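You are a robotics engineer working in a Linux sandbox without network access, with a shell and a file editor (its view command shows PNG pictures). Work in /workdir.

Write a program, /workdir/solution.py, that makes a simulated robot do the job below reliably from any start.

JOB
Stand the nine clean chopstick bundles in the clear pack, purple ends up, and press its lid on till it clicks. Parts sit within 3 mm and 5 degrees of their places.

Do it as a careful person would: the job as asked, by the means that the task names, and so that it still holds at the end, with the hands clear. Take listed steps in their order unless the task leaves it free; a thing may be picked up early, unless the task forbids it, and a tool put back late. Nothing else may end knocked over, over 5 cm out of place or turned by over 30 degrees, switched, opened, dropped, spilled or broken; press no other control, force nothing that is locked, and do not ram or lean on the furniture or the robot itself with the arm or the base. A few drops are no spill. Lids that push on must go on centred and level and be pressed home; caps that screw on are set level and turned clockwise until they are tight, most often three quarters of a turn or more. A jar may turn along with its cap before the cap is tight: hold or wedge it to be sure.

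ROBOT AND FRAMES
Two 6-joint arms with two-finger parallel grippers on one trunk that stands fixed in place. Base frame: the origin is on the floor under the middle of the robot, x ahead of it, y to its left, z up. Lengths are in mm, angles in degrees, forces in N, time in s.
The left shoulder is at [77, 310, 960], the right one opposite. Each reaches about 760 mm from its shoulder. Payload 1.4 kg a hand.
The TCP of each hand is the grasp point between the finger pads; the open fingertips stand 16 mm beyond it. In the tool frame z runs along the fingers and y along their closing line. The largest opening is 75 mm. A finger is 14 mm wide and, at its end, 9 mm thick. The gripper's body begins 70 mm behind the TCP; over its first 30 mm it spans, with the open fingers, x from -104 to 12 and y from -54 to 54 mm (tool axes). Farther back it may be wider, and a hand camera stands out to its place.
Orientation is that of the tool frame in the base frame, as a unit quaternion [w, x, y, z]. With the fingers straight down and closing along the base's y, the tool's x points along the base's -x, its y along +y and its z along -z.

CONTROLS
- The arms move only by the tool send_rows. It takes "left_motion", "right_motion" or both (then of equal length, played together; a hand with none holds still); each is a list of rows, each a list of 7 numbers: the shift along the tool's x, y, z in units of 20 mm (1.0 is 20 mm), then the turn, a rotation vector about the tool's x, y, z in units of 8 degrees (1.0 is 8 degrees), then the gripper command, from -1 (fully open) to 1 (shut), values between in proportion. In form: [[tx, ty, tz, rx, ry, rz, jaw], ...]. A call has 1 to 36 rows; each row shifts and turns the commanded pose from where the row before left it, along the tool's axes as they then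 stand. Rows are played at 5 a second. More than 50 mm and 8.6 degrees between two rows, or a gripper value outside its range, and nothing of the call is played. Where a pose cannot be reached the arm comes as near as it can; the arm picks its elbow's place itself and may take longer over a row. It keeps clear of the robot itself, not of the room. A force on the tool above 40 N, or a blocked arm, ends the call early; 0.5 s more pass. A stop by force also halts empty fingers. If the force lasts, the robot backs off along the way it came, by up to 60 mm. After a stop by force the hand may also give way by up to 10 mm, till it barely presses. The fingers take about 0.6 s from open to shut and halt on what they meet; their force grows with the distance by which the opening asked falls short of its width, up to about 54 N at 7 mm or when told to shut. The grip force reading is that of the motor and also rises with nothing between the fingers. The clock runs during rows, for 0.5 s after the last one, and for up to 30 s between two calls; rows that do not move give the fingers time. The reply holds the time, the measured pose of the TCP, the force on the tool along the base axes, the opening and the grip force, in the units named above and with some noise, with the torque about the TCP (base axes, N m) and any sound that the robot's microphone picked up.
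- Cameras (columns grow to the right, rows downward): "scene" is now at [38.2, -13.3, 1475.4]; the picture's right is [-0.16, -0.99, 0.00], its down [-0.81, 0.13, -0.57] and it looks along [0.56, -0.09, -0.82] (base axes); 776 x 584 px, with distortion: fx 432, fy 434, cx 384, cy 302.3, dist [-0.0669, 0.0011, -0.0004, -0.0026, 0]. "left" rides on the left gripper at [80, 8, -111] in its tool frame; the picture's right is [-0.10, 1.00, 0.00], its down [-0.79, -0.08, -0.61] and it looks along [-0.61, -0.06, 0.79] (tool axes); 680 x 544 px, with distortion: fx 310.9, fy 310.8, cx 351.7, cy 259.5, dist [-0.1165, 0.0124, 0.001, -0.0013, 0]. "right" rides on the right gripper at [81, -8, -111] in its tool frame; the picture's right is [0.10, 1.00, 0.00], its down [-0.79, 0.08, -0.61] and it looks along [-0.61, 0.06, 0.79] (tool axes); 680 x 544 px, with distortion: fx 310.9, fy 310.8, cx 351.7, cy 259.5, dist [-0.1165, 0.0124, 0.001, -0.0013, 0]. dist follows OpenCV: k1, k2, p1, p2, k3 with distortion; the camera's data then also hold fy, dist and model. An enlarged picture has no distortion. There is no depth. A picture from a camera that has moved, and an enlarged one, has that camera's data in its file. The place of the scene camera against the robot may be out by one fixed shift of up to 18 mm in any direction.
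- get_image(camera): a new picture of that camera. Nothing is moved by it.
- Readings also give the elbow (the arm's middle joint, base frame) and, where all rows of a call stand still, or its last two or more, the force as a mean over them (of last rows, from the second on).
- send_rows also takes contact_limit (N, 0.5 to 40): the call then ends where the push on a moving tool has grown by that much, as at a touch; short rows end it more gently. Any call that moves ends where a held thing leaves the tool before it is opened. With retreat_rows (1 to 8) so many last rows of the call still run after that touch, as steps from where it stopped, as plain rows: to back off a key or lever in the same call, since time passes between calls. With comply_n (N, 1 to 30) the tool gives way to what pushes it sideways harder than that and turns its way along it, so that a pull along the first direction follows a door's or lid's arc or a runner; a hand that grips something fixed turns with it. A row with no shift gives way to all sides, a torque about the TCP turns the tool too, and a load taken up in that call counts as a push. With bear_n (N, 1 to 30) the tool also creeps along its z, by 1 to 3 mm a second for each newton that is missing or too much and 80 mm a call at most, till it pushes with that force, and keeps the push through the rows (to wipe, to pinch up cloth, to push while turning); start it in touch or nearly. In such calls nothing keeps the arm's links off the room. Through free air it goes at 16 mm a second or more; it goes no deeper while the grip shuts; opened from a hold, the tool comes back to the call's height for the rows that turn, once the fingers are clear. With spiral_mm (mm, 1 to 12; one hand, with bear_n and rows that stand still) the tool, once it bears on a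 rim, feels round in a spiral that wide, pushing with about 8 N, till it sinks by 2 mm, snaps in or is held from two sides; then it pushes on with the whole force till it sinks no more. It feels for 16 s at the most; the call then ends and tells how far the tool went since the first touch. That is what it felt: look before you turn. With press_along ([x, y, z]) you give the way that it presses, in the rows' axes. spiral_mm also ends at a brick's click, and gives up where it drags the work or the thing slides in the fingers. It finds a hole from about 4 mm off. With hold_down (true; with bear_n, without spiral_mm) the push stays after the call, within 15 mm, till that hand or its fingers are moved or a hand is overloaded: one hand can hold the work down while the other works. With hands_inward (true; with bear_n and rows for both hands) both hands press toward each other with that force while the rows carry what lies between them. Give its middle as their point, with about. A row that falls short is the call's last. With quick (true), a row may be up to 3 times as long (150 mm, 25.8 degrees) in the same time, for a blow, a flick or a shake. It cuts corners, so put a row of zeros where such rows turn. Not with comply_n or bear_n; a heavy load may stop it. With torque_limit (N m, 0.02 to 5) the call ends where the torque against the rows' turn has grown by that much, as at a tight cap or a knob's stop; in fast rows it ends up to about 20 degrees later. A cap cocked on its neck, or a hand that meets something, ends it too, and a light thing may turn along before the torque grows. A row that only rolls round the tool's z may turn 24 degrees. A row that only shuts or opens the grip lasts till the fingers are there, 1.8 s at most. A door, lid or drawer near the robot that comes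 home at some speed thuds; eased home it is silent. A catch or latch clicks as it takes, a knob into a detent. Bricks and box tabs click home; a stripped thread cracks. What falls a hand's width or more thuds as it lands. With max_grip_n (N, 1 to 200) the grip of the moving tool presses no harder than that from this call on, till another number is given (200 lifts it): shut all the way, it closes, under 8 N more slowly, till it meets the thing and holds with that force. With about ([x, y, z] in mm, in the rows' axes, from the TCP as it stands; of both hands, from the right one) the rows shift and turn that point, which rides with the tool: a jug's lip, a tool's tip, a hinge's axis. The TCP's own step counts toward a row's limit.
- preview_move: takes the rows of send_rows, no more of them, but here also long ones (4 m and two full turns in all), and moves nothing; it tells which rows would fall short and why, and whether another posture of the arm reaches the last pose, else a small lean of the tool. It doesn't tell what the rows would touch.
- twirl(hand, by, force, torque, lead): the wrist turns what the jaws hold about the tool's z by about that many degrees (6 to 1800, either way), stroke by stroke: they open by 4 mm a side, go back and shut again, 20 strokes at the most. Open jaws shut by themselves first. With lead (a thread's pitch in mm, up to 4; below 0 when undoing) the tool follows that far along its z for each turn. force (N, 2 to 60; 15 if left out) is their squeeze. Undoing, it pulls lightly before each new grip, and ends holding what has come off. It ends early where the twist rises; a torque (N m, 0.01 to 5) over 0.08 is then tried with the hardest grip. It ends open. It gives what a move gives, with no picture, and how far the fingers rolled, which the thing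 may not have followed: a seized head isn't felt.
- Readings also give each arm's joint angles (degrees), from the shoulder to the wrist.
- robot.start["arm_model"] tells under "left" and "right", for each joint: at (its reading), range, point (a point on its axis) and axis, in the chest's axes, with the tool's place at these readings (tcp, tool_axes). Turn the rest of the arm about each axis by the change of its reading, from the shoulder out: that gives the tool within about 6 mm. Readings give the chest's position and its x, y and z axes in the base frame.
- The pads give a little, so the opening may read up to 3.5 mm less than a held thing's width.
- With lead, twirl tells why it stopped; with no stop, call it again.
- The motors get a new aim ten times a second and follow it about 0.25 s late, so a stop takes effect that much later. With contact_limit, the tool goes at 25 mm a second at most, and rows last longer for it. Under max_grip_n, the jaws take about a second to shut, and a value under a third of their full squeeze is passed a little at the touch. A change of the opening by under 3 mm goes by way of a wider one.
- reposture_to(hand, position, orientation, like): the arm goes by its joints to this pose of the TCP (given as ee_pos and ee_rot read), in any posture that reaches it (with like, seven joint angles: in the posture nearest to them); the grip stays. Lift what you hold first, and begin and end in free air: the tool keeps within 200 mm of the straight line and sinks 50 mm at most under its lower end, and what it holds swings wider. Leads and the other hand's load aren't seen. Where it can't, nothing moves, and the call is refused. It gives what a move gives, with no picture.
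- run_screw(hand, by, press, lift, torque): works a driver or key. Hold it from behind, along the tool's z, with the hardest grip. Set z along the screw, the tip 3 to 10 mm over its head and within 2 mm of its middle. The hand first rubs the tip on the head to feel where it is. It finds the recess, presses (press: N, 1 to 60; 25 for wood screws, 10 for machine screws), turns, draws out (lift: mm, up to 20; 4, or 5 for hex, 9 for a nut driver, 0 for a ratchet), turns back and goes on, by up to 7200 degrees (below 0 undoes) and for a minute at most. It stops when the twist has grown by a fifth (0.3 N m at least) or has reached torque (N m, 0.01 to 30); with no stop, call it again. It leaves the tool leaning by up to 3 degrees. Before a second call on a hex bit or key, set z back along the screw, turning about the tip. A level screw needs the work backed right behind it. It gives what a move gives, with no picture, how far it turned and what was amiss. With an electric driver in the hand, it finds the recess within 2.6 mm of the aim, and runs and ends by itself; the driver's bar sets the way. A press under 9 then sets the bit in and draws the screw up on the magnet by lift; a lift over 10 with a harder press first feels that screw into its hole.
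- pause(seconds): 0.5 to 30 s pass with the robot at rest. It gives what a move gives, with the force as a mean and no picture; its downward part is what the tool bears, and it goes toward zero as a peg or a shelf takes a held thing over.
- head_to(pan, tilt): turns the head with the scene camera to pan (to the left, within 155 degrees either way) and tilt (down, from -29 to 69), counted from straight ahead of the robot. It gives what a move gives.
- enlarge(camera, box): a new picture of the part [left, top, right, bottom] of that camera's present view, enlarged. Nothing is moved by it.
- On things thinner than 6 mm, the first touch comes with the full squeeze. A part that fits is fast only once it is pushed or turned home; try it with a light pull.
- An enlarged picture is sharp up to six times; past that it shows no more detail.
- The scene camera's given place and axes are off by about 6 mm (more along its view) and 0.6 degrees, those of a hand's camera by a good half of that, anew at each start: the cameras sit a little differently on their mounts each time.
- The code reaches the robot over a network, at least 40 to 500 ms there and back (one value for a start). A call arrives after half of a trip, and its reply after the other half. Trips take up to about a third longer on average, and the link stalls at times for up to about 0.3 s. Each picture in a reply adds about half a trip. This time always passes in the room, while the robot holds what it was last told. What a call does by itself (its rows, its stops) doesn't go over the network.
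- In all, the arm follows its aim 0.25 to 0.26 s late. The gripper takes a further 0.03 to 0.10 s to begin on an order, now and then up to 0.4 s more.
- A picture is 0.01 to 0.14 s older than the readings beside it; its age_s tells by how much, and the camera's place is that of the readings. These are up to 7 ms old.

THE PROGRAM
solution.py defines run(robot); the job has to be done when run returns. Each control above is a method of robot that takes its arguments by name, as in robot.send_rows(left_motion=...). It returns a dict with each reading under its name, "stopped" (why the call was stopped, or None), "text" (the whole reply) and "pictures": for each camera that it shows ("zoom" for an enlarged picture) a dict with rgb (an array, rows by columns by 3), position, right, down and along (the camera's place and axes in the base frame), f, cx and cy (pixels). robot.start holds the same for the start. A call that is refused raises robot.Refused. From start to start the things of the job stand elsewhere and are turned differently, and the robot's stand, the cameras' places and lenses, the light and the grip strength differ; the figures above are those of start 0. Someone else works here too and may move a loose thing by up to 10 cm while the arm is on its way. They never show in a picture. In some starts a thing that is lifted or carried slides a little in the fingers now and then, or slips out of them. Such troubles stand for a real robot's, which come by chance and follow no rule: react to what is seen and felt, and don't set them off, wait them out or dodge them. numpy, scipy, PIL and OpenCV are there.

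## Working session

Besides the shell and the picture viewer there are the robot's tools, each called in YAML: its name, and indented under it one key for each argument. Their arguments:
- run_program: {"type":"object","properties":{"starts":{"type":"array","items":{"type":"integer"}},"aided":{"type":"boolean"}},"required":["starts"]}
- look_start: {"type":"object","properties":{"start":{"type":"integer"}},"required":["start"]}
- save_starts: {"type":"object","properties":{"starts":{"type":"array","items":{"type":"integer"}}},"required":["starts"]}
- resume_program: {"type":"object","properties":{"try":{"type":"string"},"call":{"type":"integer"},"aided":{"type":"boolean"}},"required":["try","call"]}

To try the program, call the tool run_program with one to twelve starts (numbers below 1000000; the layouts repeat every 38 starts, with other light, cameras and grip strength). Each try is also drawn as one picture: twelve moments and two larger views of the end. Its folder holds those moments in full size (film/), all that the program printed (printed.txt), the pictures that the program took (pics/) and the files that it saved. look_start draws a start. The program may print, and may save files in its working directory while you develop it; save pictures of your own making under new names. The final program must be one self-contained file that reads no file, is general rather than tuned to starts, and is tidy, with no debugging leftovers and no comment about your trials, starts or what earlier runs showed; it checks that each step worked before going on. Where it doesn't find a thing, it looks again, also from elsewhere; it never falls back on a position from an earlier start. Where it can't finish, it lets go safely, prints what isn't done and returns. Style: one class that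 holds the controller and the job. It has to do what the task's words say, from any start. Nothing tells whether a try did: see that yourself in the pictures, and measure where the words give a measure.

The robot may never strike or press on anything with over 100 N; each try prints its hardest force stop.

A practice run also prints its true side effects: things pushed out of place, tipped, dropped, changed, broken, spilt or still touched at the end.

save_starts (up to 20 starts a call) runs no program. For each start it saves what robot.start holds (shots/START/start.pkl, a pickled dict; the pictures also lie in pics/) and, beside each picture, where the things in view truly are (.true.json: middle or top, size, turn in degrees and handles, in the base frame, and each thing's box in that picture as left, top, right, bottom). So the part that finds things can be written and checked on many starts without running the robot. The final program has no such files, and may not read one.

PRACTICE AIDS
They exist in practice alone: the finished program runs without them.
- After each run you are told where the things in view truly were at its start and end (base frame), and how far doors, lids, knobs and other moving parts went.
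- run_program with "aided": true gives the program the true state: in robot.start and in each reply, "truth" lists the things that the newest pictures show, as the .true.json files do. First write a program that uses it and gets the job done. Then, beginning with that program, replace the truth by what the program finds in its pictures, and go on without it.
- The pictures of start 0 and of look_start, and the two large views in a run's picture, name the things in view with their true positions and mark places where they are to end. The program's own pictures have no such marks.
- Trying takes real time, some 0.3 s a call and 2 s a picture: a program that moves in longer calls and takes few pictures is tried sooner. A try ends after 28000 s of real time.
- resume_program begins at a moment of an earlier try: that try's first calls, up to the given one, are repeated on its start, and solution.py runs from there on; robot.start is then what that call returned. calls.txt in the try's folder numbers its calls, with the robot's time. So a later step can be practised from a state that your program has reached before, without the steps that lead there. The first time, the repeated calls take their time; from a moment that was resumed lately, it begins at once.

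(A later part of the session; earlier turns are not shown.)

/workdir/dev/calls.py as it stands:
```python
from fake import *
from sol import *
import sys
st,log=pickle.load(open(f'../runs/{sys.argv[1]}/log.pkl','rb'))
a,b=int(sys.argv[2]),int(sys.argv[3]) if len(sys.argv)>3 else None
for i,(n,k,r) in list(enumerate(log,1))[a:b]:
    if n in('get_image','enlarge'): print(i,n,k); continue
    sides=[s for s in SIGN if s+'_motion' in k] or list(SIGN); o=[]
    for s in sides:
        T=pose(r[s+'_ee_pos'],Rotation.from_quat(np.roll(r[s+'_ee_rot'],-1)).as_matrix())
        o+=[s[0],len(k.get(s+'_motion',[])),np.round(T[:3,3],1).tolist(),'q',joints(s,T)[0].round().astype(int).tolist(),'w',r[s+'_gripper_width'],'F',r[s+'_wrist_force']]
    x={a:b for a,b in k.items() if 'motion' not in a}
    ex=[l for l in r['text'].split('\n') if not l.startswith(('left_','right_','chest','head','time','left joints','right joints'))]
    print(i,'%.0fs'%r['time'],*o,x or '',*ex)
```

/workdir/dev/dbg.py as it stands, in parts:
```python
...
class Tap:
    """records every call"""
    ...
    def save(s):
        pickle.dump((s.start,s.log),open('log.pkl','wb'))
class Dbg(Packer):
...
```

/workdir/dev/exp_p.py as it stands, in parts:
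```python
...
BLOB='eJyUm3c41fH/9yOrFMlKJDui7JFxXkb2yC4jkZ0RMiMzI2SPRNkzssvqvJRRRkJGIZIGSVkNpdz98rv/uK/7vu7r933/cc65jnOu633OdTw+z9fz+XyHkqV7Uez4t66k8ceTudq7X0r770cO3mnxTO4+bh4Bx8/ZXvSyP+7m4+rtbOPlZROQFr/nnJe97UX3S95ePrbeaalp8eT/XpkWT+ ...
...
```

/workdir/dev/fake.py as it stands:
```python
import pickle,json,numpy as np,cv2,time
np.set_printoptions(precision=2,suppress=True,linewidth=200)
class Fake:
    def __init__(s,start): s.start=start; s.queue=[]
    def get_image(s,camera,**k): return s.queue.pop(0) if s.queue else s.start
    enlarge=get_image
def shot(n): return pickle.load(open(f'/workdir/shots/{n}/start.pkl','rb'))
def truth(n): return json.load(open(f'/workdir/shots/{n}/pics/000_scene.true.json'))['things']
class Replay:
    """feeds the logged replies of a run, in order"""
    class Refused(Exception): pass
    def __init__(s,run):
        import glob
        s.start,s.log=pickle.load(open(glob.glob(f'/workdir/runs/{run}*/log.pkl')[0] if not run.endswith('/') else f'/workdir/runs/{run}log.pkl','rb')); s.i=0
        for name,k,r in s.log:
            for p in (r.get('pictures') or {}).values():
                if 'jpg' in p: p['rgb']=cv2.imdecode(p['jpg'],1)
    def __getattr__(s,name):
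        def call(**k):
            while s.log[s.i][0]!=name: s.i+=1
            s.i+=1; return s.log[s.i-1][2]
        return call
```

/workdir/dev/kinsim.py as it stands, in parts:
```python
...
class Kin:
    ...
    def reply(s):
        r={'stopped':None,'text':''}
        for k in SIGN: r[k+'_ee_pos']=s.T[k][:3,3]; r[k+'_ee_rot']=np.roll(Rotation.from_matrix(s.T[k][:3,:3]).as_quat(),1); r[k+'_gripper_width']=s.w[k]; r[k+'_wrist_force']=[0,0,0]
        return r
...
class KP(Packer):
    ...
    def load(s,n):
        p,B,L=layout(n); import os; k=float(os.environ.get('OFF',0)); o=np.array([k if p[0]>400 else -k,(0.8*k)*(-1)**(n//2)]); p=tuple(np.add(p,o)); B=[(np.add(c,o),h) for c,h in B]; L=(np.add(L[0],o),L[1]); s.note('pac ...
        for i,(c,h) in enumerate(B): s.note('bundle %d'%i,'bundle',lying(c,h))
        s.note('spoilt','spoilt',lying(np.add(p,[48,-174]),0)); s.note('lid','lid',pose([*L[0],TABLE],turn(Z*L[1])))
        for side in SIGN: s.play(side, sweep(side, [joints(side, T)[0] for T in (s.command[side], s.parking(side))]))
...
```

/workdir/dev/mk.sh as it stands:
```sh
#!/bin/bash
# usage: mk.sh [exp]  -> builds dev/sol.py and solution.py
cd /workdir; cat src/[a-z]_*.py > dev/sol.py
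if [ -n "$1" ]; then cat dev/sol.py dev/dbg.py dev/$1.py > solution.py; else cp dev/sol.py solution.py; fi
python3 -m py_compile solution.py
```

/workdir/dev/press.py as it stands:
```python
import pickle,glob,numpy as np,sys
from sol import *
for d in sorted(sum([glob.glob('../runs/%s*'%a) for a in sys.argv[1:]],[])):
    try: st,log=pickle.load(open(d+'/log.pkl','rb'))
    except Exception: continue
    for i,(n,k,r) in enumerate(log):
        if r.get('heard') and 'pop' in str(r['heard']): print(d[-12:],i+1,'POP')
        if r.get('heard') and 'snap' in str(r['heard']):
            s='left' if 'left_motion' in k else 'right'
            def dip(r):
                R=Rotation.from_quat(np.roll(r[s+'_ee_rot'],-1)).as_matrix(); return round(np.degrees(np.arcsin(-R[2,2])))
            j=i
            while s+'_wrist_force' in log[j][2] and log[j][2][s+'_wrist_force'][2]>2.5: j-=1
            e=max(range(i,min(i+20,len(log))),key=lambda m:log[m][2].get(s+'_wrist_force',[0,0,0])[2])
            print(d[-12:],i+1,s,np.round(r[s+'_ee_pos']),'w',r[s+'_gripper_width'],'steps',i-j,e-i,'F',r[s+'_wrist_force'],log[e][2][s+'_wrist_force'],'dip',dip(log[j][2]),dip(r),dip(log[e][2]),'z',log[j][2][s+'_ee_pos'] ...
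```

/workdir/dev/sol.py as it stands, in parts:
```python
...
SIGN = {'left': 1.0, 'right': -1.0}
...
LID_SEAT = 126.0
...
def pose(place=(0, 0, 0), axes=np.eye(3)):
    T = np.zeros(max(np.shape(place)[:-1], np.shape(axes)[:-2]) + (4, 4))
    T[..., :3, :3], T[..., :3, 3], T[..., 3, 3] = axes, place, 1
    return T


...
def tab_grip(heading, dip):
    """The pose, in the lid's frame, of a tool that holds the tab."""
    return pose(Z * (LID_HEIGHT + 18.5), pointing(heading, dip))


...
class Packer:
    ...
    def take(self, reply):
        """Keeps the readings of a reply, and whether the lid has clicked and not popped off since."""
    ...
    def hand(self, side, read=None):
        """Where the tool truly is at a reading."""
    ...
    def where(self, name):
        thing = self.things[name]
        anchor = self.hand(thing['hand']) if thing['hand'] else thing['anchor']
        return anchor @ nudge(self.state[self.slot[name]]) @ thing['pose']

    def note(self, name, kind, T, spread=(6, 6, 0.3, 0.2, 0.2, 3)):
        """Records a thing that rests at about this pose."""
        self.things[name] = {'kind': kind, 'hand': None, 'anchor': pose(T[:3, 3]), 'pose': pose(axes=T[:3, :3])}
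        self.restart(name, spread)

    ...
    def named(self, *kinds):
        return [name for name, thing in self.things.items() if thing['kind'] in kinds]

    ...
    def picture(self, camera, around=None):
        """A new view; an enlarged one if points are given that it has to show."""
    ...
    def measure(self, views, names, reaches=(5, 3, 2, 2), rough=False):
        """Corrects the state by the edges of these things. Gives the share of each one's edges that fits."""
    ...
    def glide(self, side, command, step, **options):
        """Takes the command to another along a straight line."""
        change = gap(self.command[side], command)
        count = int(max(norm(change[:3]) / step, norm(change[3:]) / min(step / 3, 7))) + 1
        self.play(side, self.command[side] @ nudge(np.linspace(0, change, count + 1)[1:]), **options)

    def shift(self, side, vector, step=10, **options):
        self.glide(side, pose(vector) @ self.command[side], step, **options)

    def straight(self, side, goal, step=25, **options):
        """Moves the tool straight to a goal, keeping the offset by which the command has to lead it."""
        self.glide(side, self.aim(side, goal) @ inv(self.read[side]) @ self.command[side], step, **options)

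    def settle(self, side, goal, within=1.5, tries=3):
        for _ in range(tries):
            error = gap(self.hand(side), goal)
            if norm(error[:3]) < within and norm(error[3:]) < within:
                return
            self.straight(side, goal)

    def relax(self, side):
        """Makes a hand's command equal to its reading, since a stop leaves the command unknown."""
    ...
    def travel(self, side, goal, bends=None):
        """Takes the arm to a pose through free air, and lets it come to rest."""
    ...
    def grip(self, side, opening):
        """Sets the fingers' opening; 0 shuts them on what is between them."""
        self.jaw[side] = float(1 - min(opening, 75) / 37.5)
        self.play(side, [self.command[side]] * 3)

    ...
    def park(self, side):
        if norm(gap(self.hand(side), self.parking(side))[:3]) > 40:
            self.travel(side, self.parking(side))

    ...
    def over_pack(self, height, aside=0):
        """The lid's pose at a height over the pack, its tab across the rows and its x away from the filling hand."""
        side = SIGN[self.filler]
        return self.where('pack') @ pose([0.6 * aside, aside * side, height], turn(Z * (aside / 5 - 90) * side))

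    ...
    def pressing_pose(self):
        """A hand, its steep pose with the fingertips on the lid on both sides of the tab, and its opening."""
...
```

```bash
cd /workdir/dev; export OMP_NUM_THREADS=1 OPENBLAS_NUM_THREADS=1; python3 press.py 036; echo; python3 calls.py 036_start243 505 545 | cut -c1-230; tail -25 ../runs/036_start243/notes.txt | cut -c1-200
```

```text
036_start228 531 right [ 444.  -56. 1006.] w 35.7 steps 16 0 F [-2.5, -1.6, 17.0] [-2.5, -1.6, 17.0] dip 62 48 48 z 1015.7 1006.1 1006.1
036_start230 534 left [ 432.    4. 1017.] w 33.8 steps 16 1 F [-2.5, 1.4, 14.1] [-0.9, 2.2, 16.1] dip 55 41 40 z 1023.3 1016.9 1016.8
036_start231 568 right [ 480.   -4. 1016.] w 45.2 steps 21 1 F [-1.5, -0.7, 13.8] [-3.0, -1.6, 15.7] dip 48 29 28 z 1023.0 1016.5 1016.2
036_start232 478 left [ 438.   54. 1013.] w 35.6 steps 16 0 F [-1.9, 2.3, 18.5] [-1.9, 2.3, 18.5] dip 59 44 44 z 1017.7 1013.0 1013.0
036_start235 685 left [ 480.   54. 1018.] w 45.1 steps 16 2 F [-0.8, 0.5, 14.7] [-2.1, 0.3, 15.8] dip 51 37 35 z 1022.6 1018.2 1017.7
036_start237 559 left [ 479.   48. 1026.] w 45.0 steps 18 0 F [-1.8, 1.2, 15.1] [-1.8, 1.2, 15.1] dip 51 34 34 z 1029.2 1026.0 1026.0
036_start242 489 right [ 431. -152. 1019.] w 44.9 steps 13 0 F [-4.0, -3.9, 19.9] [-4.0, -3.9, 19.9] dip 62 51 51 z 1021.4 1018.7 1018.7
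036_start243 521 right [ 434. -106. 1019.] w 35.6 steps 0 11 F [-0.5, 0.1, 1.3] [-3.5, -2.9, 16.4] dip 60 60 52 z 1019.1 1019.1 1016.6
036_start244 517 right [ 336.  -57. 1015.] w 34.1 steps 11 0 F [-3.3, -4.8, 19.6] [-3.3, -4.8, 19.6] dip 65 56 56 z 1018.9 1014.8 1014.8
036_start247 482 right [ 382.  -52. 1019.] w 33.8 steps 13 0 F [-3.6, -3.4, 18.8] [-3.6, -3.4, 18.8] dip 58 48 48 z 1022.4 1019.4 1019.4
036_start249 544 right [ 478. -111. 1016.] w 54.9 steps 0 15 F [-1.2, -1.5, -0.4] [-3.3, -3.0, 14.4] dip 62 62 52 z 1015.6 1015.6 1011.3

506 1010s l 2 [420.4, -102.5, 1061.3] q [-34, 22, 92, -4, -56, 22] w 3.0 F [-0.6, 0.1, 0.9] 
507 1011s l 2 [420.7, -101.9, 1057.4] q [-34, 22, 92, -5, -56, 22] w 3.0 F [0.4, 0.9, 0.2] 
508 1012s l 2 [420.1, -102.4, 1053.4] q [-34, 22, 93, -6, -56, 22] w 3.0 F [0.6, -0.1, 0.6] 
509 1013s l 2 [421.6, -102.1, 1047.7] q [-34, 23, 93, -6, -56, 22] w 3.0 F [-0.2, -0.2, 0.2] 
510 1014s l 2 [421.6, -102.6, 1042.1] q [-34, 23, 94, -7, -56, 22] w 3.0 F [-0.3, 0.8, 0.5] 
511 1015s l 2 [422.0, -102.4, 1038.3] q [-34, 24, 94, -8, -56, 22] w 3.0 F [0.0, 0.4, 0.8] 
512 1016s l 3 [421.7, -102.7, 1038.3] q [-34, 24, 94, -8, -56, 22] w 34.4 F [0.2, 0.8, -0.3] 
513 1018s l 3 [422.2, -84.4, 1081.1] q [-32, 20, 88, 4, -58, 24] w 34.4 F [-0.2, 0.1, -0.7] 
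514 1023s l 26 [261.3, 486.7, 1036.2] q [45, -11, 102, 65, -7, 11] w 34.4 F [0.5, -0.3, 0.4] 
515 1025s r 3 [256.3, -490.0, 1033.9] q [-44, -8, 99, 68, 2, -9] w 35.6 F [0.7, -0.3, 0.1] 
516 1030s r 21 [434.2, -111.5, 1066.6] q [22, 24, 57, 78, 21, -44] w 35.6 F [-0.1, -0.4, -0.6] 
517 1030s r 1 [435.8, -105.4, 1064.5] q [23, 24, 58, 76, 21, -44] w 35.6 F [1.9, 0.4, 2.2] 
518 1031s r 1 [433.3, -104.7, 1055.0] q [23, 24, 60, 75, 22, -43] w 35.6 F [-1.8, -0.8, -0.9] 
519 1032s r 1 [434.4, -105.7, 1059.6] q [23, 24, 59, 76, 22, -44] w 35.6 F [-2.2, -1.2, -0.9] 
520 1034s r 7 [433.3, -106.1, 1021.5] q [23, 21, 72, 66, 21, -43] w 35.6 F [2.5, 2.1, 1.7] 
521 1035s r 2 [433.6, -105.7, 1019.1] q [23, 20, 73, 64, 22, -43] w 35.6 F [-0.5, 0.1, 1.3]  heard: snap
522 1036s r 2 [433.6, -105.3, 1018.7] q [23, 20, 74, 64, 21, -43] w 35.6 F [0.8, 0.1, 3.6] 
523 1037s r 2 [433.6, -105.7, 1018.3] q [23, 19, 75, 63, 21, -43] w 35.6 F [0.5, -1.2, 5.2] 
524 1038s r 2 [433.3, -105.0, 1018.3] q [23, 19, 76, 62, 22, -43] w 35.6 F [-0.3, -1.2, 6.3] 
525 1039s r 2 [433.5, -105.4, 1018.2] q [23, 18, 77, 61, 22, -43] w 35.6 F [-0.6, -2.0, 7.2] 
526 1040s r 2 [433.4, -105.6, 1018.1] q [23, 17, 78, 59, 22, -43] w 35.6 F [-1.4, -1.7, 7.8] 
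527 1041s r 2 [433.2, -105.1, 1017.8] q [23, 16, 80, 58, 23, -43] w 35.6 F [-0.9, -1.9, 9.6] 
528 1042s r 2 [433.6, -105.4, 1017.2] q [22, 16, 81, 57, 23, -43] w 35.6 F [-1.0, -1.9, 10.7] 
529 1043s r 2 [433.8, -104.9, 1017.1] q [22, 15, 82, 55, 24, -43] w 35.6 F [-1.4, -2.5, 13.0] 
530 1044s r 2 [433.8, -105.3, 1016.8] q [22, 14, 84, 54, 24, -43] w 35.8 F [-2.6, -2.7, 13.7] 
531 1045s r 2 [434.0, -105.4, 1016.7] q [22, 13, 85, 53, 25, -43] w 35.8 F [-2.8, -3.0, 14.0] 
532 1046s r 2 [433.6, -105.2, 1016.6] q [22, 12, 87, 51, 25, -43] w 35.8 F [-3.5, -2.9, 16.4] 
533 1048s r 8 [432.1, -106.3, 1026.3] q [23, 19, 73, 65, 22, -44] w 35.9 F [-2.6, -1.1, -0.8] 
534 1050s r 6 [432.3, -106.1, 1081.5] q [23, 25, 52, 81, 22, -43] w 35.9 F [-1.6, -0.6, -1.8] 
535 1055s r 21 [256.6, -489.5, 1034.1] q [-44, -8, 99, 69, 2, -9] w 35.9 F [1.0, -1.1, -0.2] 
536 enlarge {'camera': 'scene', 'box': [334, 194, 512, 328]}
260 measure ['right', 'scene'] bundle 1 ba8 cu9 moved [-0.6  0.   0.1 -0.1 -0.4  0. ]
270 measure ['left', 'scene'] bundle 1 ba8 cu6 moved [ 0.7  1.1 -2.6 -0.4  0.4  0.1]
279 measure ['left', 'scene'] bundle 1 ba5 bo9 cu5 fo9 moved [-1.2 -2.1  2.2  1.1  0.5 -0.1]
298 measure ['right'] ck:|7:|8:999|9:9|id:996
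307 measure ['left', 'scene'] bundle 8 ba7 cu4 moved [-0.5 -0.1 -2.7  1.2 -0.2 -0.2]
307 measure ['left', 'scene'] bundle 8 ba8 cu5 moved [-1.3 -0.1 -2.9  1.4  0.3 -0.2]
315 measure ['left', 'scene'] bundle 8 ba6 bo9 cu3 fo9 moved [-0.3 -0.8 -2.5 -1.1  0.  -0.1]
335 measure ['left'] ck:|7:999|9:|id:999
347 measure ['right', 'scene'] bundle 7  moved [0. 0. 0. 0. 0. 0.]
357 measure ['left', 'scene'] bundle 7 ba9 bo2 cu5 moved [0.2 1.1 2.6 0.2 0.  0. ]
357 measure ['left', 'scene'] bundle 7 ba8 bo2 cu8 moved [ 0.5 -6.5  3.9 -3.2  0.4  0. ]
366 measure ['left', 'scene'] bundle 7 ba6 bo9 cu5 fo9 moved [ 2.2  8.3  1.   3.7 -1.1 -0.2]
387 measure ['right'] ck:|9:99|id:896
399 measure ['left', 'scene'] bundle 9 ba8 cu9 moved [ 0.   0.1 -1.8 -0.5 -0.7 -0.1]
408 measure ['left', 'scene'] bundle 9 ba7 bo9 cu8 fo9 moved [-3.3  0.2  1.8  0.9  1.6 -0.2]
426 measure ['left'] lid fa7 ne9 ta6 moved [ 0.2  0.5 -0.   0.   0.  -0.1]
429 measure ['left'] lid ta9 moved [ 0.3 -2.  -1.   0.  -0.   0. ]
442 measure ['left'] lid fa8 ne8 ta8 moved [-0.1  2.5  0.1  0.1  0.1 -0.3]
445 measure ['left'] lid ta8 moved [ 0.4 -3.6 -1.2  0.1 -0.  -0.2]
453 measure ['left', 'scene'] lid ne9 ta7 moved [-1.  -3.5  0.2 -1.3 -0.1  0.3]
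473 measure ['scene'] lid ne9 ta9 moved [-1.1  0.6  0.3  0.2 -0.1 -0.1]
487 measure ['scene'] lid ne9 ta9 moved [-0.4 -0.5 -0.9  0.2 -0.  -0.1]
501 measure ['scene'] lid ne9 ta9 moved [-0.4  0.7  0.3  0.1 -0.1 -0. ]
536 measure ['scene'] lid ne9 ta9 moved [-0.2  0.1 -0.6 -0.1 -0.2 -0.2]
536 >>> Done: nine bundles stand in the pack and the lid has clicked home.
```

```bash
cd /workdir/dev; export OMP_NUM_THREADS=1 OPENBLAS_NUM_THREADS=1; python3 calls.py 036_start249 535 572 | cut -c1-230; tail -12 ../runs/036_start249/notes.txt | cut -c1-200; ls ../runs/036_start249 | grep -v '^o_'; cat ../runs/036_start249/printed.txt | tail -5
```

```text
536 1147s l 2 [474.5, -95.9, 1033.4] q [-29, 35, 93, -40, -62, -1] w 2.6 F [-0.7, 0.3, 1.0] 
537 1148s l 3 [474.5, -96.6, 1033.4] q [-29, 35, 93, -41, -62, -1] w 34.0 F [0.5, 1.0, -0.3] 
538 1149s l 3 [476.2, -77.9, 1069.7] q [-27, 30, 91, -32, -64, 0] w 34.0 F [1.0, 0.2, -1.5] 
539 1156s l 26 [252.2, 491.1, 1033.3] q [46, -10, 102, 66, -5, 9] w 34.0 F [0.3, 0.7, -0.1] 
540 1157s r 3 [251.5, -474.2, 1028.1] q [-44, -8, 101, 70, 4, -6] w 54.9 F [-0.5, 0.2, -0.3] 
541 1162s r 19 [476.7, -113.9, 1061.9] q [20, 35, 40, 80, 16, -24] w 54.9 F [-2.1, -0.2, -0.6] 
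542 1162s r 1 [481.0, -110.3, 1057.6] q [21, 35, 42, 78, 16, -24] w 54.9 F [0.0, 0.0, 0.5] 
543 1163s r 1 [480.8, -110.4, 1057.6] q [21, 35, 42, 78, 16, -24] w 54.9 F [1.2, 0.5, 0.8] 
544 1165s r 7 [477.8, -110.6, 1015.6] q [21, 30, 59, 67, 16, -24] w 54.9 F [-1.2, -1.5, -0.4]  heard: snap
545 1166s r 1 [479.7, -110.0, 1015.7] q [21, 30, 59, 66, 16, -24] w 54.9 F [0.9, 0.6, 0.2] 
546 1167s r 1 [479.1, -110.6, 1016.9] q [21, 30, 59, 66, 16, -24] w 54.9 F [0.9, -0.4, 0.3] 
547 1168s r 2 [478.4, -111.5, 1014.9] q [21, 29, 62, 64, 16, -24] w 54.9 F [1.5, 0.7, 2.8] 
548 1169s r 2 [478.2, -111.1, 1014.7] q [21, 29, 62, 64, 16, -24] w 54.9 F [0.4, 0.0, 3.3] 
549 1170s r 2 [478.6, -111.2, 1014.3] q [21, 28, 63, 63, 16, -24] w 54.9 F [-0.2, -0.9, 4.3] 
550 1171s r 2 [478.4, -110.7, 1014.0] q [21, 27, 65, 62, 16, -24] w 54.9 F [-0.6, -1.4, 5.0] 
551 1172s r 2 [478.6, -109.4, 1013.8] q [21, 27, 66, 60, 17, -24] w 54.9 F [-0.2, -0.7, 6.5] 
552 1174s r 2 [478.9, -108.9, 1013.8] q [21, 26, 67, 59, 17, -24] w 54.9 F [-0.7, -0.3, 8.1] 
553 1174s r 2 [479.9, -108.6, 1013.3] q [20, 25, 69, 57, 17, -24] w 54.9 F [-1.5, -2.0, 9.6] 
554 1176s r 2 [480.1, -109.6, 1013.0] q [20, 24, 70, 56, 18, -24] w 54.9 F [-1.6, -1.9, 9.8] 
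555 1177s r 2 [480.3, -108.1, 1012.5] q [20, 24, 72, 54, 18, -24] w 54.9 F [-3.2, -2.1, 12.1] 
556 1178s r 2 [480.0, -108.1, 1012.2] q [20, 23, 73, 53, 18, -24] w 54.9 F [-2.5, -1.8, 10.8] 
557 1179s r 2 [479.7, -108.1, 1012.0] q [20, 22, 75, 51, 19, -24] w 54.9 F [-2.8, -2.6, 12.8] 
558 1180s r 2 [479.9, -108.7, 1011.8] q [20, 21, 77, 49, 19, -24] w 54.9 F [-3.7, -1.9, 12.1] 
559 1181s r 2 [480.0, -108.0, 1011.3] q [20, 20, 78, 48, 20, -24] w 54.9 F [-3.3, -3.0, 14.4] 
560 1183s r 9 [477.6, -110.3, 1023.9] q [21, 28, 61, 65, 17, -24] w 54.6 F [-0.7, -0.3, -1.1] 
561 1185s r 6 [478.6, -110.2, 1081.7] q [21, 38, 30, 85, 17, -24] w 54.6 F [-1.2, -0.9, -0.4] 
562 1190s r 21 [251.8, -475.8, 1029.3] q [-44, -8, 100, 71, 4, -7] w 54.6 F [0.9, -0.6, 0.4] 
563 enlarge {'camera': 'scene', 'box': [333, 168, 510, 301]}
413 measure ['left', 'scene'] bundle 7 ba7 bo5 cu6 to9 moved [-0.9  3.1  1.5 -0.7 -0.5  0.1]
423 measure ['left', 'scene'] bundle 7 ba8 bo9 cu8 fo9 moved [-0.9 -2.6  2.4 -0.   0.6 -0. ]
444 measure ['right'] ck:|9:99|id:9998
453 measure ['left', 'scene'] bundle 9 ba6 cu7 moved [-0.3 -0.1 -2.5  0.2 -1.1  0.1]
462 measure ['left', 'scene'] bundle 9 ba6 bo8 cu8 fo9 moved [-3.9  4.8 -0.7  0.4  2.1 -0. ]
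482 measure ['left'] lid fa9 ne9 ta7 moved [ 0.1 -0.8 -0.   0.   0.  -0. ]
485 measure ['left'] lid ta8 moved [-1.2 -0.1 -0.4 -0.  -0.  -0.5]
493 measure ['left', 'scene'] lid ne8 ta5 moved [-2.8  2.5 -1.2  0.9 -0.2 -0. ]
513 measure ['scene'] lid ne9 ta7 moved [ 1.2  0.1  0.5  0.1  0.2 -0.1]
525 measure ['scene'] lid ne9 ta6 moved [-0.3  1.1 -0.7 -0.  -0.  -0. ]
563 measure ['scene'] lid ne9 ta9 moved [-0.2  0.1 -0.7  0.2 -0.1 -0.3]
563 >>> Done: nine bundles stand in the pack and the lid has clicked home.
calls.txt
film
film.png
log.pkl
notes.txt
pics
printed.txt
snaps.pkl
solution.py
[175] Setback: the bundle is not where it was.
[563] Done: nine bundles stand in the pack and the lid has clicked home.
```

```bash
cd /workdir/dev; export OMP_NUM_THREADS=1 OPENBLAS_NUM_THREADS=1; cat > mkprobe.py <<'E'
# usage: mkprobe.py RUN bodyfile  -> exp_p.py with the last snap's state
import sys,pickle,zlib,base64
from sol import *
snaps=pickle.load(open(f'../runs/{sys.argv[1]}/snaps.pkl','rb'))
d=snaps[int(sys.argv[3]) if len(sys.argv)>3 else -1][2]
d={k:v for k,v in d.items() if k not in('read','opening','command','jaw','random','clicked','closed')}
open('exp_p.py','w').write("import base64,zlib\nBLOB=%r\n"%base64.b64encode(zlib.compress(pickle.dumps(d))).decode()+open(sys.argv[2]).read())
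E
cat > body_pull.py <<'E'
def run(robot):
    t=Tap(robot)
    P=Dbg.__new__(Dbg); P.robot=t; P.read,P.opening,P.clicked,P.closed={},{},False,False; P.setbacks,P.searching=0,False
    P.take(robot.start); P.__dict__.update(pickle.loads(zlib.decompress(base64.b64decode(BLOB)))); P.random=np.random.default_rng(0)
    P.command=dict(P.read); P.jaw={s:0. for s in SIGN}
    for s in SIGN: P.relax(s)
    P.whole=P.picture('scene'); print([x for x in t.truth if 'lid' in x['name'] or 'pack' in x['name']])
    for n in P.named('bundle'): del P.things[n]
    P.note('lid','lid',P.over_pack(LID_SEAT+1),(0.7,0.7,3,1,1,1))
    def lid(tag):
        P.picture('scene'); print(tag,[(x['centre'],x['yaw'],x['tilt'],x['foot_top_z']) for x in t.truth if 'lid' in x['name']])
    side=P.filler
    T=P.where('lid')@tab_grip(0,8)
    P.grip(side,36); P.travel(side,pose(Z*50)@T); P.measure([P.picture(side)],['lid'],rough=True); T=P.where('lid')@tab_grip(0,8)
    P.settle(side,pose(Z*45)@T,2); P.straight(side,T,4); P.settle(side,T,2,2); P.grip(side,0); print(P.opening); lid('gripped')
    for i in range(9):
        P.shift(side,Z*8,3,may_stop=True); print(i,P.reply[side+'_ee_pos'],P.reply[side+'_wrist_force'],P.reply.get('heard'),P.reply['stopped']); lid('')
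        if P.reply['stopped'] or P.reply.get('heard'): break
    t.save()
E
python3 mkprobe.py 036_start249 body_pull.py; ./mk.sh exp_p; wc -c ../solution.py
```

```text
273983 ../solution.py
```

resume_program:
  try: "036_start249"
  call: 563
  aided: true

```text
start 249: the program ran to its end; ended at 1224 s after 31 calls; force stops 0; side effects: bundle on the floor; shop lid is still touched; picture: runs/037_start249/film.png
truly, at the start (base frame, mm): chopstick bundle middle [522.0, 12.0, 752.0], turned -90.0 degrees; chopstick bundle middle [514.0, 62.0, 752.0], turned -90.0 degrees; chopstick bundle middle [546.0, 141.0, 752.0], turned -90.0 degrees; chopstick bundle middle [659.0, 187.0, 752.0], turned -92.0 degrees; chopstick bundle middle [487.0, 236.0, 752.0], turned -89.0 degrees; chopstick bundle middle [530.0, -220.0, 752.0], turned -91.0 degrees; chopstick bundle middle [549.0, -331.0, 752.0], turned -89.0 degrees; chopstick bundle middle [545.0, -380.0, 752.0], turned -88.0 degrees; chopstick bundle middle [514.0, -456.0, 752.0], turned -89.0 degrees; clear lid middle [686.0, -97.0, 822.0], turned -33.0 degrees; scrap tray middle [435.0, 495.0, 752.0], turned -90.0 degrees; yellow chopstick rest middle [420.0, -555.0, 748.0], turned 5.0 degrees; blue chopstick rest middle [420.0, -625.0, 748.0], turned -6.0 degrees; element cover middle [520.0, 550.0, 747.0], turned -90.0 degrees; thumb nut middle [560.0, 425.0, 747.0], turned -90.0 degrees; thumb nut middle [560.0, 375.0, 747.0], turned -90.0 degrees
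truly, at the end (base frame, mm): chopstick bundle middle [514.0, -132.0, 872.0], turned -90.0 degrees; chopstick bundle middle [514.0, -102.0, 872.0], turned -90.0 degrees; chopstick bundle middle [484.0, -133.0, 872.0], turned 90.0 degrees; chopstick bundle middle [518.0, 89.0, 753.0], turned 162.0 degrees; chopstick bundle middle [513.0, -69.0, 872.0], turned -90.0 degrees; chopstick bundle middle [483.0, -100.0, 872.0], turned 90.0 degrees; chopstick bundle middle [602.0, 77.0, 753.0], turned 155.0 degrees; chopstick bundle middle [514.0, -456.0, 752.0], turned -89.0 degrees; clear lid middle [485.0, -101.0, 1004.0], turned -90.0 degrees; clear pack middle [484.0, -101.0, 818.0], turned -90.0 degrees; yellow chopstick rest middle [420.0, -555.0, 748.0], turned 5.0 degrees; blue chopstick rest middle [420.0, -625.0, 748.0], turned -6.0 degrees; spoilt bundle middle [533.0, -274.0, 752.0], turned -89.0 degrees; green chopstick middle [600.0, -539.0, 758.0], turned 0.0 degrees; red chopstick middle [600.0, -567.0, 758.0], turned 0.0 degrees; black chopstick middle [600.0, -595.0, 758.0], turned 0.0 degrees
[{'name': 'clear lid', 'centre': [485.0, -101.0, 950.0], 'size': [104.0, 104.0, 165.0], 'yaw': -89.0, 'tilt': 0, 'foot_top_z': [867.0, 1032.0]}]
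{'left': 3.0, 'right': 54.1}
gripped [([483.0, -101.0, 951.0], -91.0, 0, [868.0, 1034.0])]
0 [475.8, -97.7, 1029.5] [-0.1, 1.8, -1.4] None None
 [([483.0, -101.0, 954.0], -91.0, 0, [871.0, 1036.0])]
1 [476.4, -97.6, 1033.1] [-0.3, 0.5, -0.9] None None
 [([484.0, -101.0, 956.0], -90.0, 0, [873.0, 1040.0])]
2 [477.3, -98.1, 1037.7] [-1.9, 0.3, -0.1] None None
 [([484.0, -101.0, 961.0], -90.0, 1, [877.0, 1044.0])]
3 [478.0, -98.4, 1042.8] [-0.1, 0.0, -1.2] None None
 [([485.0, -101.0, 966.0], -90.0, 1, [882.0, 1050.0])]
4 [478.4, -98.3, 1047.8] [0.4, -0.7, -0.6] None None
 [([485.0, -101.0, 971.0], -90.0, 2, [886.0, 1055.0])]
5 [478.4, -98.9, 1055.8] [0.0, 0.6, 0.2] None None
 [([485.0, -101.0, 978.0], -90.0, 2, [894.0, 1063.0])]
6 [479.4, -98.5, 1064.6] [0.1, -0.6, -0.5] None None
 [([485.0, -101.0, 987.0], -90.0, 2, [903.0, 1072.0])]
7 [479.0, -98.5, 1071.3] [-0.6, -0.7, -1.9] None None
 [([485.0, -101.0, 994.0], -90.0, 2, [909.0, 1079.0])]
8 [479.4, -98.6, 1081.2] [-0.5, -0.4, -1.2] None None
 [([485.0, -101.0, 1004.0], -90.0, 2, [919.0, 1089.0])]
```

```bash
cd /workdir/dev; export OMP_NUM_THREADS=1 OPENBLAS_NUM_THREADS=1; cat > body_hit.py <<'E'
def run(robot):
    t=Tap(robot)
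    P=Dbg.__new__(Dbg); P.robot=t; P.read,P.opening,P.clicked,P.closed={},{},False,False; P.setbacks,P.searching=0,False
    P.take(robot.start); P.__dict__.update(pickle.loads(zlib.decompress(base64.b64decode(BLOB)))); P.random=np.random.default_rng(0)
    P.command=dict(P.read); P.jaw={s:0. for s in SIGN}
    for s in SIGN: P.relax(s)
    P.whole=P.picture('scene')
    for n in P.named('bundle'): del P.things[n]
    P.note('lid','lid',P.over_pack(LID_SEAT+1),(0.7,0.7,3,1,1,1))
    def lid(tag):
        P.picture('scene'); print(tag,[(x['centre'],x['yaw'],x['tilt'],x['foot_top_z']) for x in t.truth if 'lid' in x['name']])
    lid('start')
    side,T,opening=P.pressing_pose()
    P.grip(side,opening); P.travel(side,pose(Z*50)@T); P.settle(side,pose(Z*45)@T,2); c0=P.command[side]
    for depth,step in ((36,6),(40,6),(44,6),(48,6),(52,6),(50,10),(56,12)):
        P.shift(side,Z*-depth,step,may_stop=True); r=P.reply
        print(depth,step,r[side+'_ee_pos'],r[side+'_wrist_force'],r.get('heard'))
        if P.clicked: break
        P.glide(side,c0,8)
    c1=P.command[side]
    P.glide(side,c0,8); lid('after hit'); print(P.clicked)
    for limit in (14,24):
        P.glide(side,c1,2)
        for i in range(30):
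            push=np.array(P.reply[side+'_wrist_force']); error=(T-P.hand(side))[:2,3]
            if push[2]>limit or P.reply['stopped']: break
            P.shift(side,[*0.5*error+0.3*push[:2]*(push[2]>5),-5],3,may_stop=True)
            if P.reply.get('heard'): print(i,P.reply['heard'],P.reply[side+'_wrist_force'])
        lid('pressing %s'%push); P.glide(side,c0,8); lid('after %d'%limit)
    P.shift(side,Z*30); P.park(side)
    side=P.filler
    T=P.where('lid')@tab_grip(0,8)
    P.grip(side,36); P.travel(side,pose(Z*50)@T); P.measure([P.picture(side)],['lid'],rough=True); T=P.where('lid')@tab_grip(0,8)
    P.settle(side,pose(Z*45)@T,2); P.straight(side,T,4); P.settle(side,T,2,2); P.grip(side,0); print(P.opening); lid('gripped')
    for i in range(12):
        P.shift(side,Z*8,3,may_stop=True); print(i,P.reply[side+'_ee_pos'],P.reply[side+'_wrist_force'],P.reply.get('heard'),P.reply['stopped'])
        if P.reply['stopped'] or P.reply.get('heard'): break
    lid('end')
    t.save()
E
python3 mkprobe.py 036_start249 body_hit.py; ./mk.sh exp_p
```

```text
(no output)
```

resume_program:
  try: "036_start249"
  call: 563
  aided: true

```text
start 249: the program ran to its end; ended at 1307 s after 76 calls; force stops 0; side effects: bundle on the floor; shop lid is still touched; picture: runs/038_start249/film.png
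truly, at the start (base frame, mm): chopstick bundle middle [522.0, 12.0, 752.0], turned -90.0 degrees; chopstick bundle middle [514.0, 62.0, 752.0], turned -90.0 degrees; chopstick bundle middle [546.0, 141.0, 752.0], turned -90.0 degrees; chopstick bundle middle [659.0, 187.0, 752.0], turned -92.0 degrees; chopstick bundle middle [487.0, 236.0, 752.0], turned -89.0 degrees; chopstick bundle middle [530.0, -220.0, 752.0], turned -91.0 degrees; chopstick bundle middle [549.0, -331.0, 752.0], turned -89.0 degrees; chopstick bundle middle [545.0, -380.0, 752.0], turned -88.0 degrees; chopstick bundle middle [514.0, -456.0, 752.0], turned -89.0 degrees; clear lid middle [686.0, -97.0, 822.0], turned -33.0 degrees; scrap tray middle [435.0, 495.0, 752.0], turned -90.0 degrees; yellow chopstick rest middle [420.0, -555.0, 748.0], turned 5.0 degrees; blue chopstick rest middle [420.0, -625.0, 748.0], turned -6.0 degrees; element cover middle [520.0, 550.0, 747.0], turned -90.0 degrees; thumb nut middle [560.0, 425.0, 747.0], turned -90.0 degrees; thumb nut middle [560.0, 375.0, 747.0], turned -90.0 degrees
truly, at the end (base frame, mm): chopstick bundle middle [505.0, -123.0, 923.0], turned -90.0 degrees; chopstick bundle middle [505.0, -94.0, 924.0], turned -90.0 degrees; chopstick bundle middle [474.0, -124.0, 925.0], turned 90.0 degrees; chopstick bundle middle [518.0, 89.0, 753.0], turned 162.0 degrees; chopstick bundle middle [505.0, -60.0, 926.0], turned -90.0 degrees; chopstick bundle middle [474.0, -92.0, 927.0], turned 90.0 degrees; chopstick bundle middle [602.0, 77.0, 753.0], turned 155.0 degrees; chopstick bundle middle [514.0, -456.0, 752.0], turned -89.0 degrees; clear lid middle [479.0, -97.0, 1005.0], turned -89.0 degrees; clear pack middle [468.0, -90.0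, 873.0], turned -90.0 degrees; yellow chopstick rest middle [420.0, -555.0, 748.0], turned 5.0 degrees; blue chopstick rest middle [420.0, -625.0, 748.0], turned -6.0 degrees; spoilt bundle middle [533.0, -274.0, 752.0], turned -89.0 degrees
start [([485.0, -101.0, 950.0], -89.0, 0, [867.0, 1032.0])]
36 6 [479.8, -109.2, 1016.0] [1.2, -0.2, 0.7] None
40 6 [478.7, -108.6, 1015.4] [1.7, -0.3, 2.4] None
44 6 [478.9, -108.8, 1015.0] [0.9, -0.5, 2.5] None
48 6 [478.8, -107.8, 1014.5] [0.5, 0.3, 4.2] None
52 6 [477.9, -109.7, 1014.2] [0.4, -0.2, 4.0] None
after hit [([485.0, -101.0, 950.0], -89.0, 0, [867.0, 1032.0])]
True
pressing [-3.3 -3.5 14.7] [([487.0, -98.0, 950.0], -89.0, 1, [867.0, 1034.0])]
after 14 [([486.0, -99.0, 950.0], -89.0, 0, [867.0, 1032.0])]
pressing [-1.   0.5 -0.3] [([486.0, -99.0, 950.0], -89.0, 0, [867.0, 1032.0])]
after 24 [([486.0, -99.0, 950.0], -89.0, 0, [867.0, 1032.0])]
{'left': 2.9, 'right': 54.2}
gripped [([484.0, -100.0, 950.0], -90.0, 0, [867.0, 1033.0])]
0 [475.5, -98.4, 1029.2] [-0.9, 0.4, -2.9] None None
1 [476.1, -100.0, 1030.6] [-1.3, -1.1, -4.4] None None
2 [476.4, -101.3, 1033.4] [-0.2, -2.0, -3.1] None None
3 [476.4, -102.2, 1036.6] [-0.2, -2.2, -4.5] None None
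4 [477.4, -102.8, 1042.2] [0.2, -1.9, -4.2] None None
5 [478.1, -103.1, 1047.5] [-0.7, -2.6, -4.9] None None
6 [478.9, -103.6, 1053.0] [1.0, -2.6, -5.0] None None
7 [481.3, -101.2, 1059.1] [2.4, -1.0, -2.5] None None
8 [477.0, -98.5, 1060.0] [-0.3, 0.1, -3.0] None None
9 [477.4, -98.1, 1067.7] [-0.1, 0.0, -2.2] None None
10 [477.4, -98.2, 1077.1] [-0.7, -0.4, -3.0] None None
11 [477.4, -98.3, 1085.6] [-0.8, 0.3, -3.1] None None
end [([479.0, -97.0, 1005.0], -89.0, 6, [915.0, 1094.0])]
```

```bash
cd /workdir/dev; export OMP_NUM_THREADS=1 OPENBLAS_NUM_THREADS=1; cp plain_032.py ../solution.py; python3 calls.py 038_start249 8 45 | cut -c1-200
```

```text
9 1202s r 7 [479.8, -109.2, 1016.0] q [21, 31, 58, 67, 16, -24] w 54.2 F [1.2, -0.2, 0.7]  stops so far: 1
10 1204s r 5 [478.0, -109.3, 1056.8] q [21, 35, 42, 78, 16, -24] w 54.1 F [-2.7, -1.2, -1.4]  stops so far: 1
11 1206s r 7 [478.7, -108.6, 1015.4] q [21, 30, 60, 66, 16, -24] w 54.1 F [1.7, -0.3, 2.4]  stops so far: 1
12 1208s r 6 [477.1, -110.1, 1058.4] q [21, 34, 43, 78, 16, -24] w 54.1 F [-1.0, -0.6, -0.8]  stops so far: 1
13 1210s r 8 [478.9, -108.8, 1015.0] q [21, 30, 60, 65, 16, -24] w 54.1 F [0.9, -0.5, 2.5]  stops so far: 1
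14 1212s r 6 [477.9, -108.9, 1057.6] q [21, 34, 43, 78, 16, -24] w 54.1 F [-1.6, -1.2, -1.3]  stops so far: 1
15 1215s r 9 [478.8, -107.8, 1014.5] q [21, 29, 62, 64, 16, -24] w 54.2 F [0.5, 0.3, 4.2]  stops so far: 1
16 1217s r 7 [477.6, -109.1, 1056.5] q [21, 34, 44, 77, 16, -24] w 54.1 F [-2.3, -0.8, -1.4]  heard: snap stops so far: 1
17 1219s r 9 [477.9, -109.7, 1014.2] q [21, 28, 64, 63, 16, -24] w 54.1 F [0.4, -0.2, 4.0]  stops so far: 1
18 1221s r 7 [477.0, -109.1, 1056.8] q [21, 33, 45, 77, 16, -24] w 54.1 F [-1.5, -0.3, -2.0]  stops so far: 1
19 get_image {'camera': 'scene'}
20 1228s r 26 [476.4, -108.9, 1014.0] q [21, 28, 64, 63, 16, -24] w 54.1 F [0.4, -1.2, 4.9]  stops so far: 1
21 1228s r 2 [476.9, -109.2, 1013.7] q [21, 27, 65, 61, 17, -24] w 54.1 F [0.2, -0.1, 5.3]  stops so far: 1
22 1230s r 2 [477.1, -109.3, 1013.6] q [21, 27, 66, 61, 17, -24] w 54.1 F [-1.9, -1.4, 6.6]  stops so far: 1
23 1231s r 2 [477.2, -109.3, 1013.3] q [21, 26, 67, 59, 17, -24] w 54.2 F [-2.4, -1.0, 8.5]  stops so far: 1
24 1232s r 2 [477.9, -109.4, 1012.9] q [20, 26, 68, 59, 17, -24] w 54.2 F [-1.6, -2.0, 10.0]  stops so far: 1
25 1233s r 2 [478.1, -109.4, 1012.6] q [20, 25, 69, 58, 18, -24] w 54.2 F [-3.2, -2.0, 12.7]  stops so far: 1
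26 1234s r 2 [477.5, -109.0, 1012.3] q [20, 24, 71, 56, 18, -24] w 54.2 F [-3.6, -2.6, 11.1]  stops so far: 1
27 1235s r 2 [478.6, -109.4, 1012.0] q [20, 24, 71, 55, 19, -24] w 54.2 F [-3.7, -2.7, 13.4]  stops so far: 1
28 1236s r 2 [478.8, -108.3, 1012.3] q [20, 23, 73, 53, 19, -24] w 54.2 F [-3.3, -3.5, 14.7]  stops so far: 1
29 get_image {'camera': 'scene'}
30 1239s r 12 [475.3, -110.9, 1058.7] q [21, 33, 45, 77, 17, -24] w 54.1 F [-1.1, -0.9, -1.0]  stops so far: 1
31 get_image {'camera': 'scene'}
32 1246s r 27 [477.2, -108.6, 1014.2] q [21, 28, 64, 63, 17, -24] w 54.1 F [0.2, 0.0, 4.6]  stops so far: 1
33 1247s r 2 [477.4, -109.1, 1013.8] q [21, 27, 65, 62, 17, -24] w 54.1 F [-0.8, -1.2, 5.9]  stops so far: 1
34 1248s r 2 [477.5, -109.4, 1013.6] q [21, 27, 66, 61, 17, -24] w 54.1 F [-1.1, -1.6, 7.8]  stops so far: 1
35 1249s r 2 [477.6, -109.6, 1013.3] q [21, 26, 67, 59, 17, -24] w 54.1 F [-1.8, -1.6, 8.5]  stops so far: 1
36 1250s r 2 [477.8, -109.3, 1013.0] q [20, 26, 68, 59, 18, -24] w 54.1 F [-1.6, -1.5, 10.8]  stops so far: 1
37 1251s r 2 [477.8, -109.5, 1012.7] q [20, 25, 69, 57, 18, -24] w 54.2 F [-1.9, -2.3, 11.5]  stops so far: 1
38 1252s r 2 [477.6, -109.5, 1012.3] q [20, 24, 71, 56, 18, -24] w 54.2 F [-3.8, -2.9, 12.2]  stops so far: 1
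39 1253s r 2 [477.6, -109.2, 1012.1] q [20, 24, 72, 55, 18, -24] w 54.2 F [-4.4, -3.4, 15.0]  stops so far: 1
40 1254s r 2 [477.8, -109.2, 1011.5] q [20, 23, 73, 53, 19, -24] w 54.2 F [-3.8, -2.9, 14.8]  stops so far: 1
41 1255s r 2 [478.2, -109.7, 1011.8] q [20, 22, 74, 52, 19, -24] w 54.2 F [-5.3, -3.2, 16.2]  stops so far: 1
42 1256s r 2 [478.3, -109.1, 1011.3] q [20, 22, 76, 51, 20, -24] w 54.6 F [-5.6, -3.6, 16.2]  stops so far: 1
43 1257s r 2 [478.8, -108.9, 1011.1] q [19, 21, 77, 50, 20, -24] w 54.6 F [-6.1, -3.3, 17.2]  stops so far: 1
44 1258s r 2 [479.2, -108.0, 1011.1] q [19, 20, 78, 48, 21, -24] w 54.6 F [-6.2, -5.0, 18.3]  stops so far: 1
45 1259s r 2 [479.6, -106.5, 1011.2] q [19, 19, 80, 46, 21, -24] w 54.6 F [-7.1, -4.8, 20.2]  stops so far: 1
```

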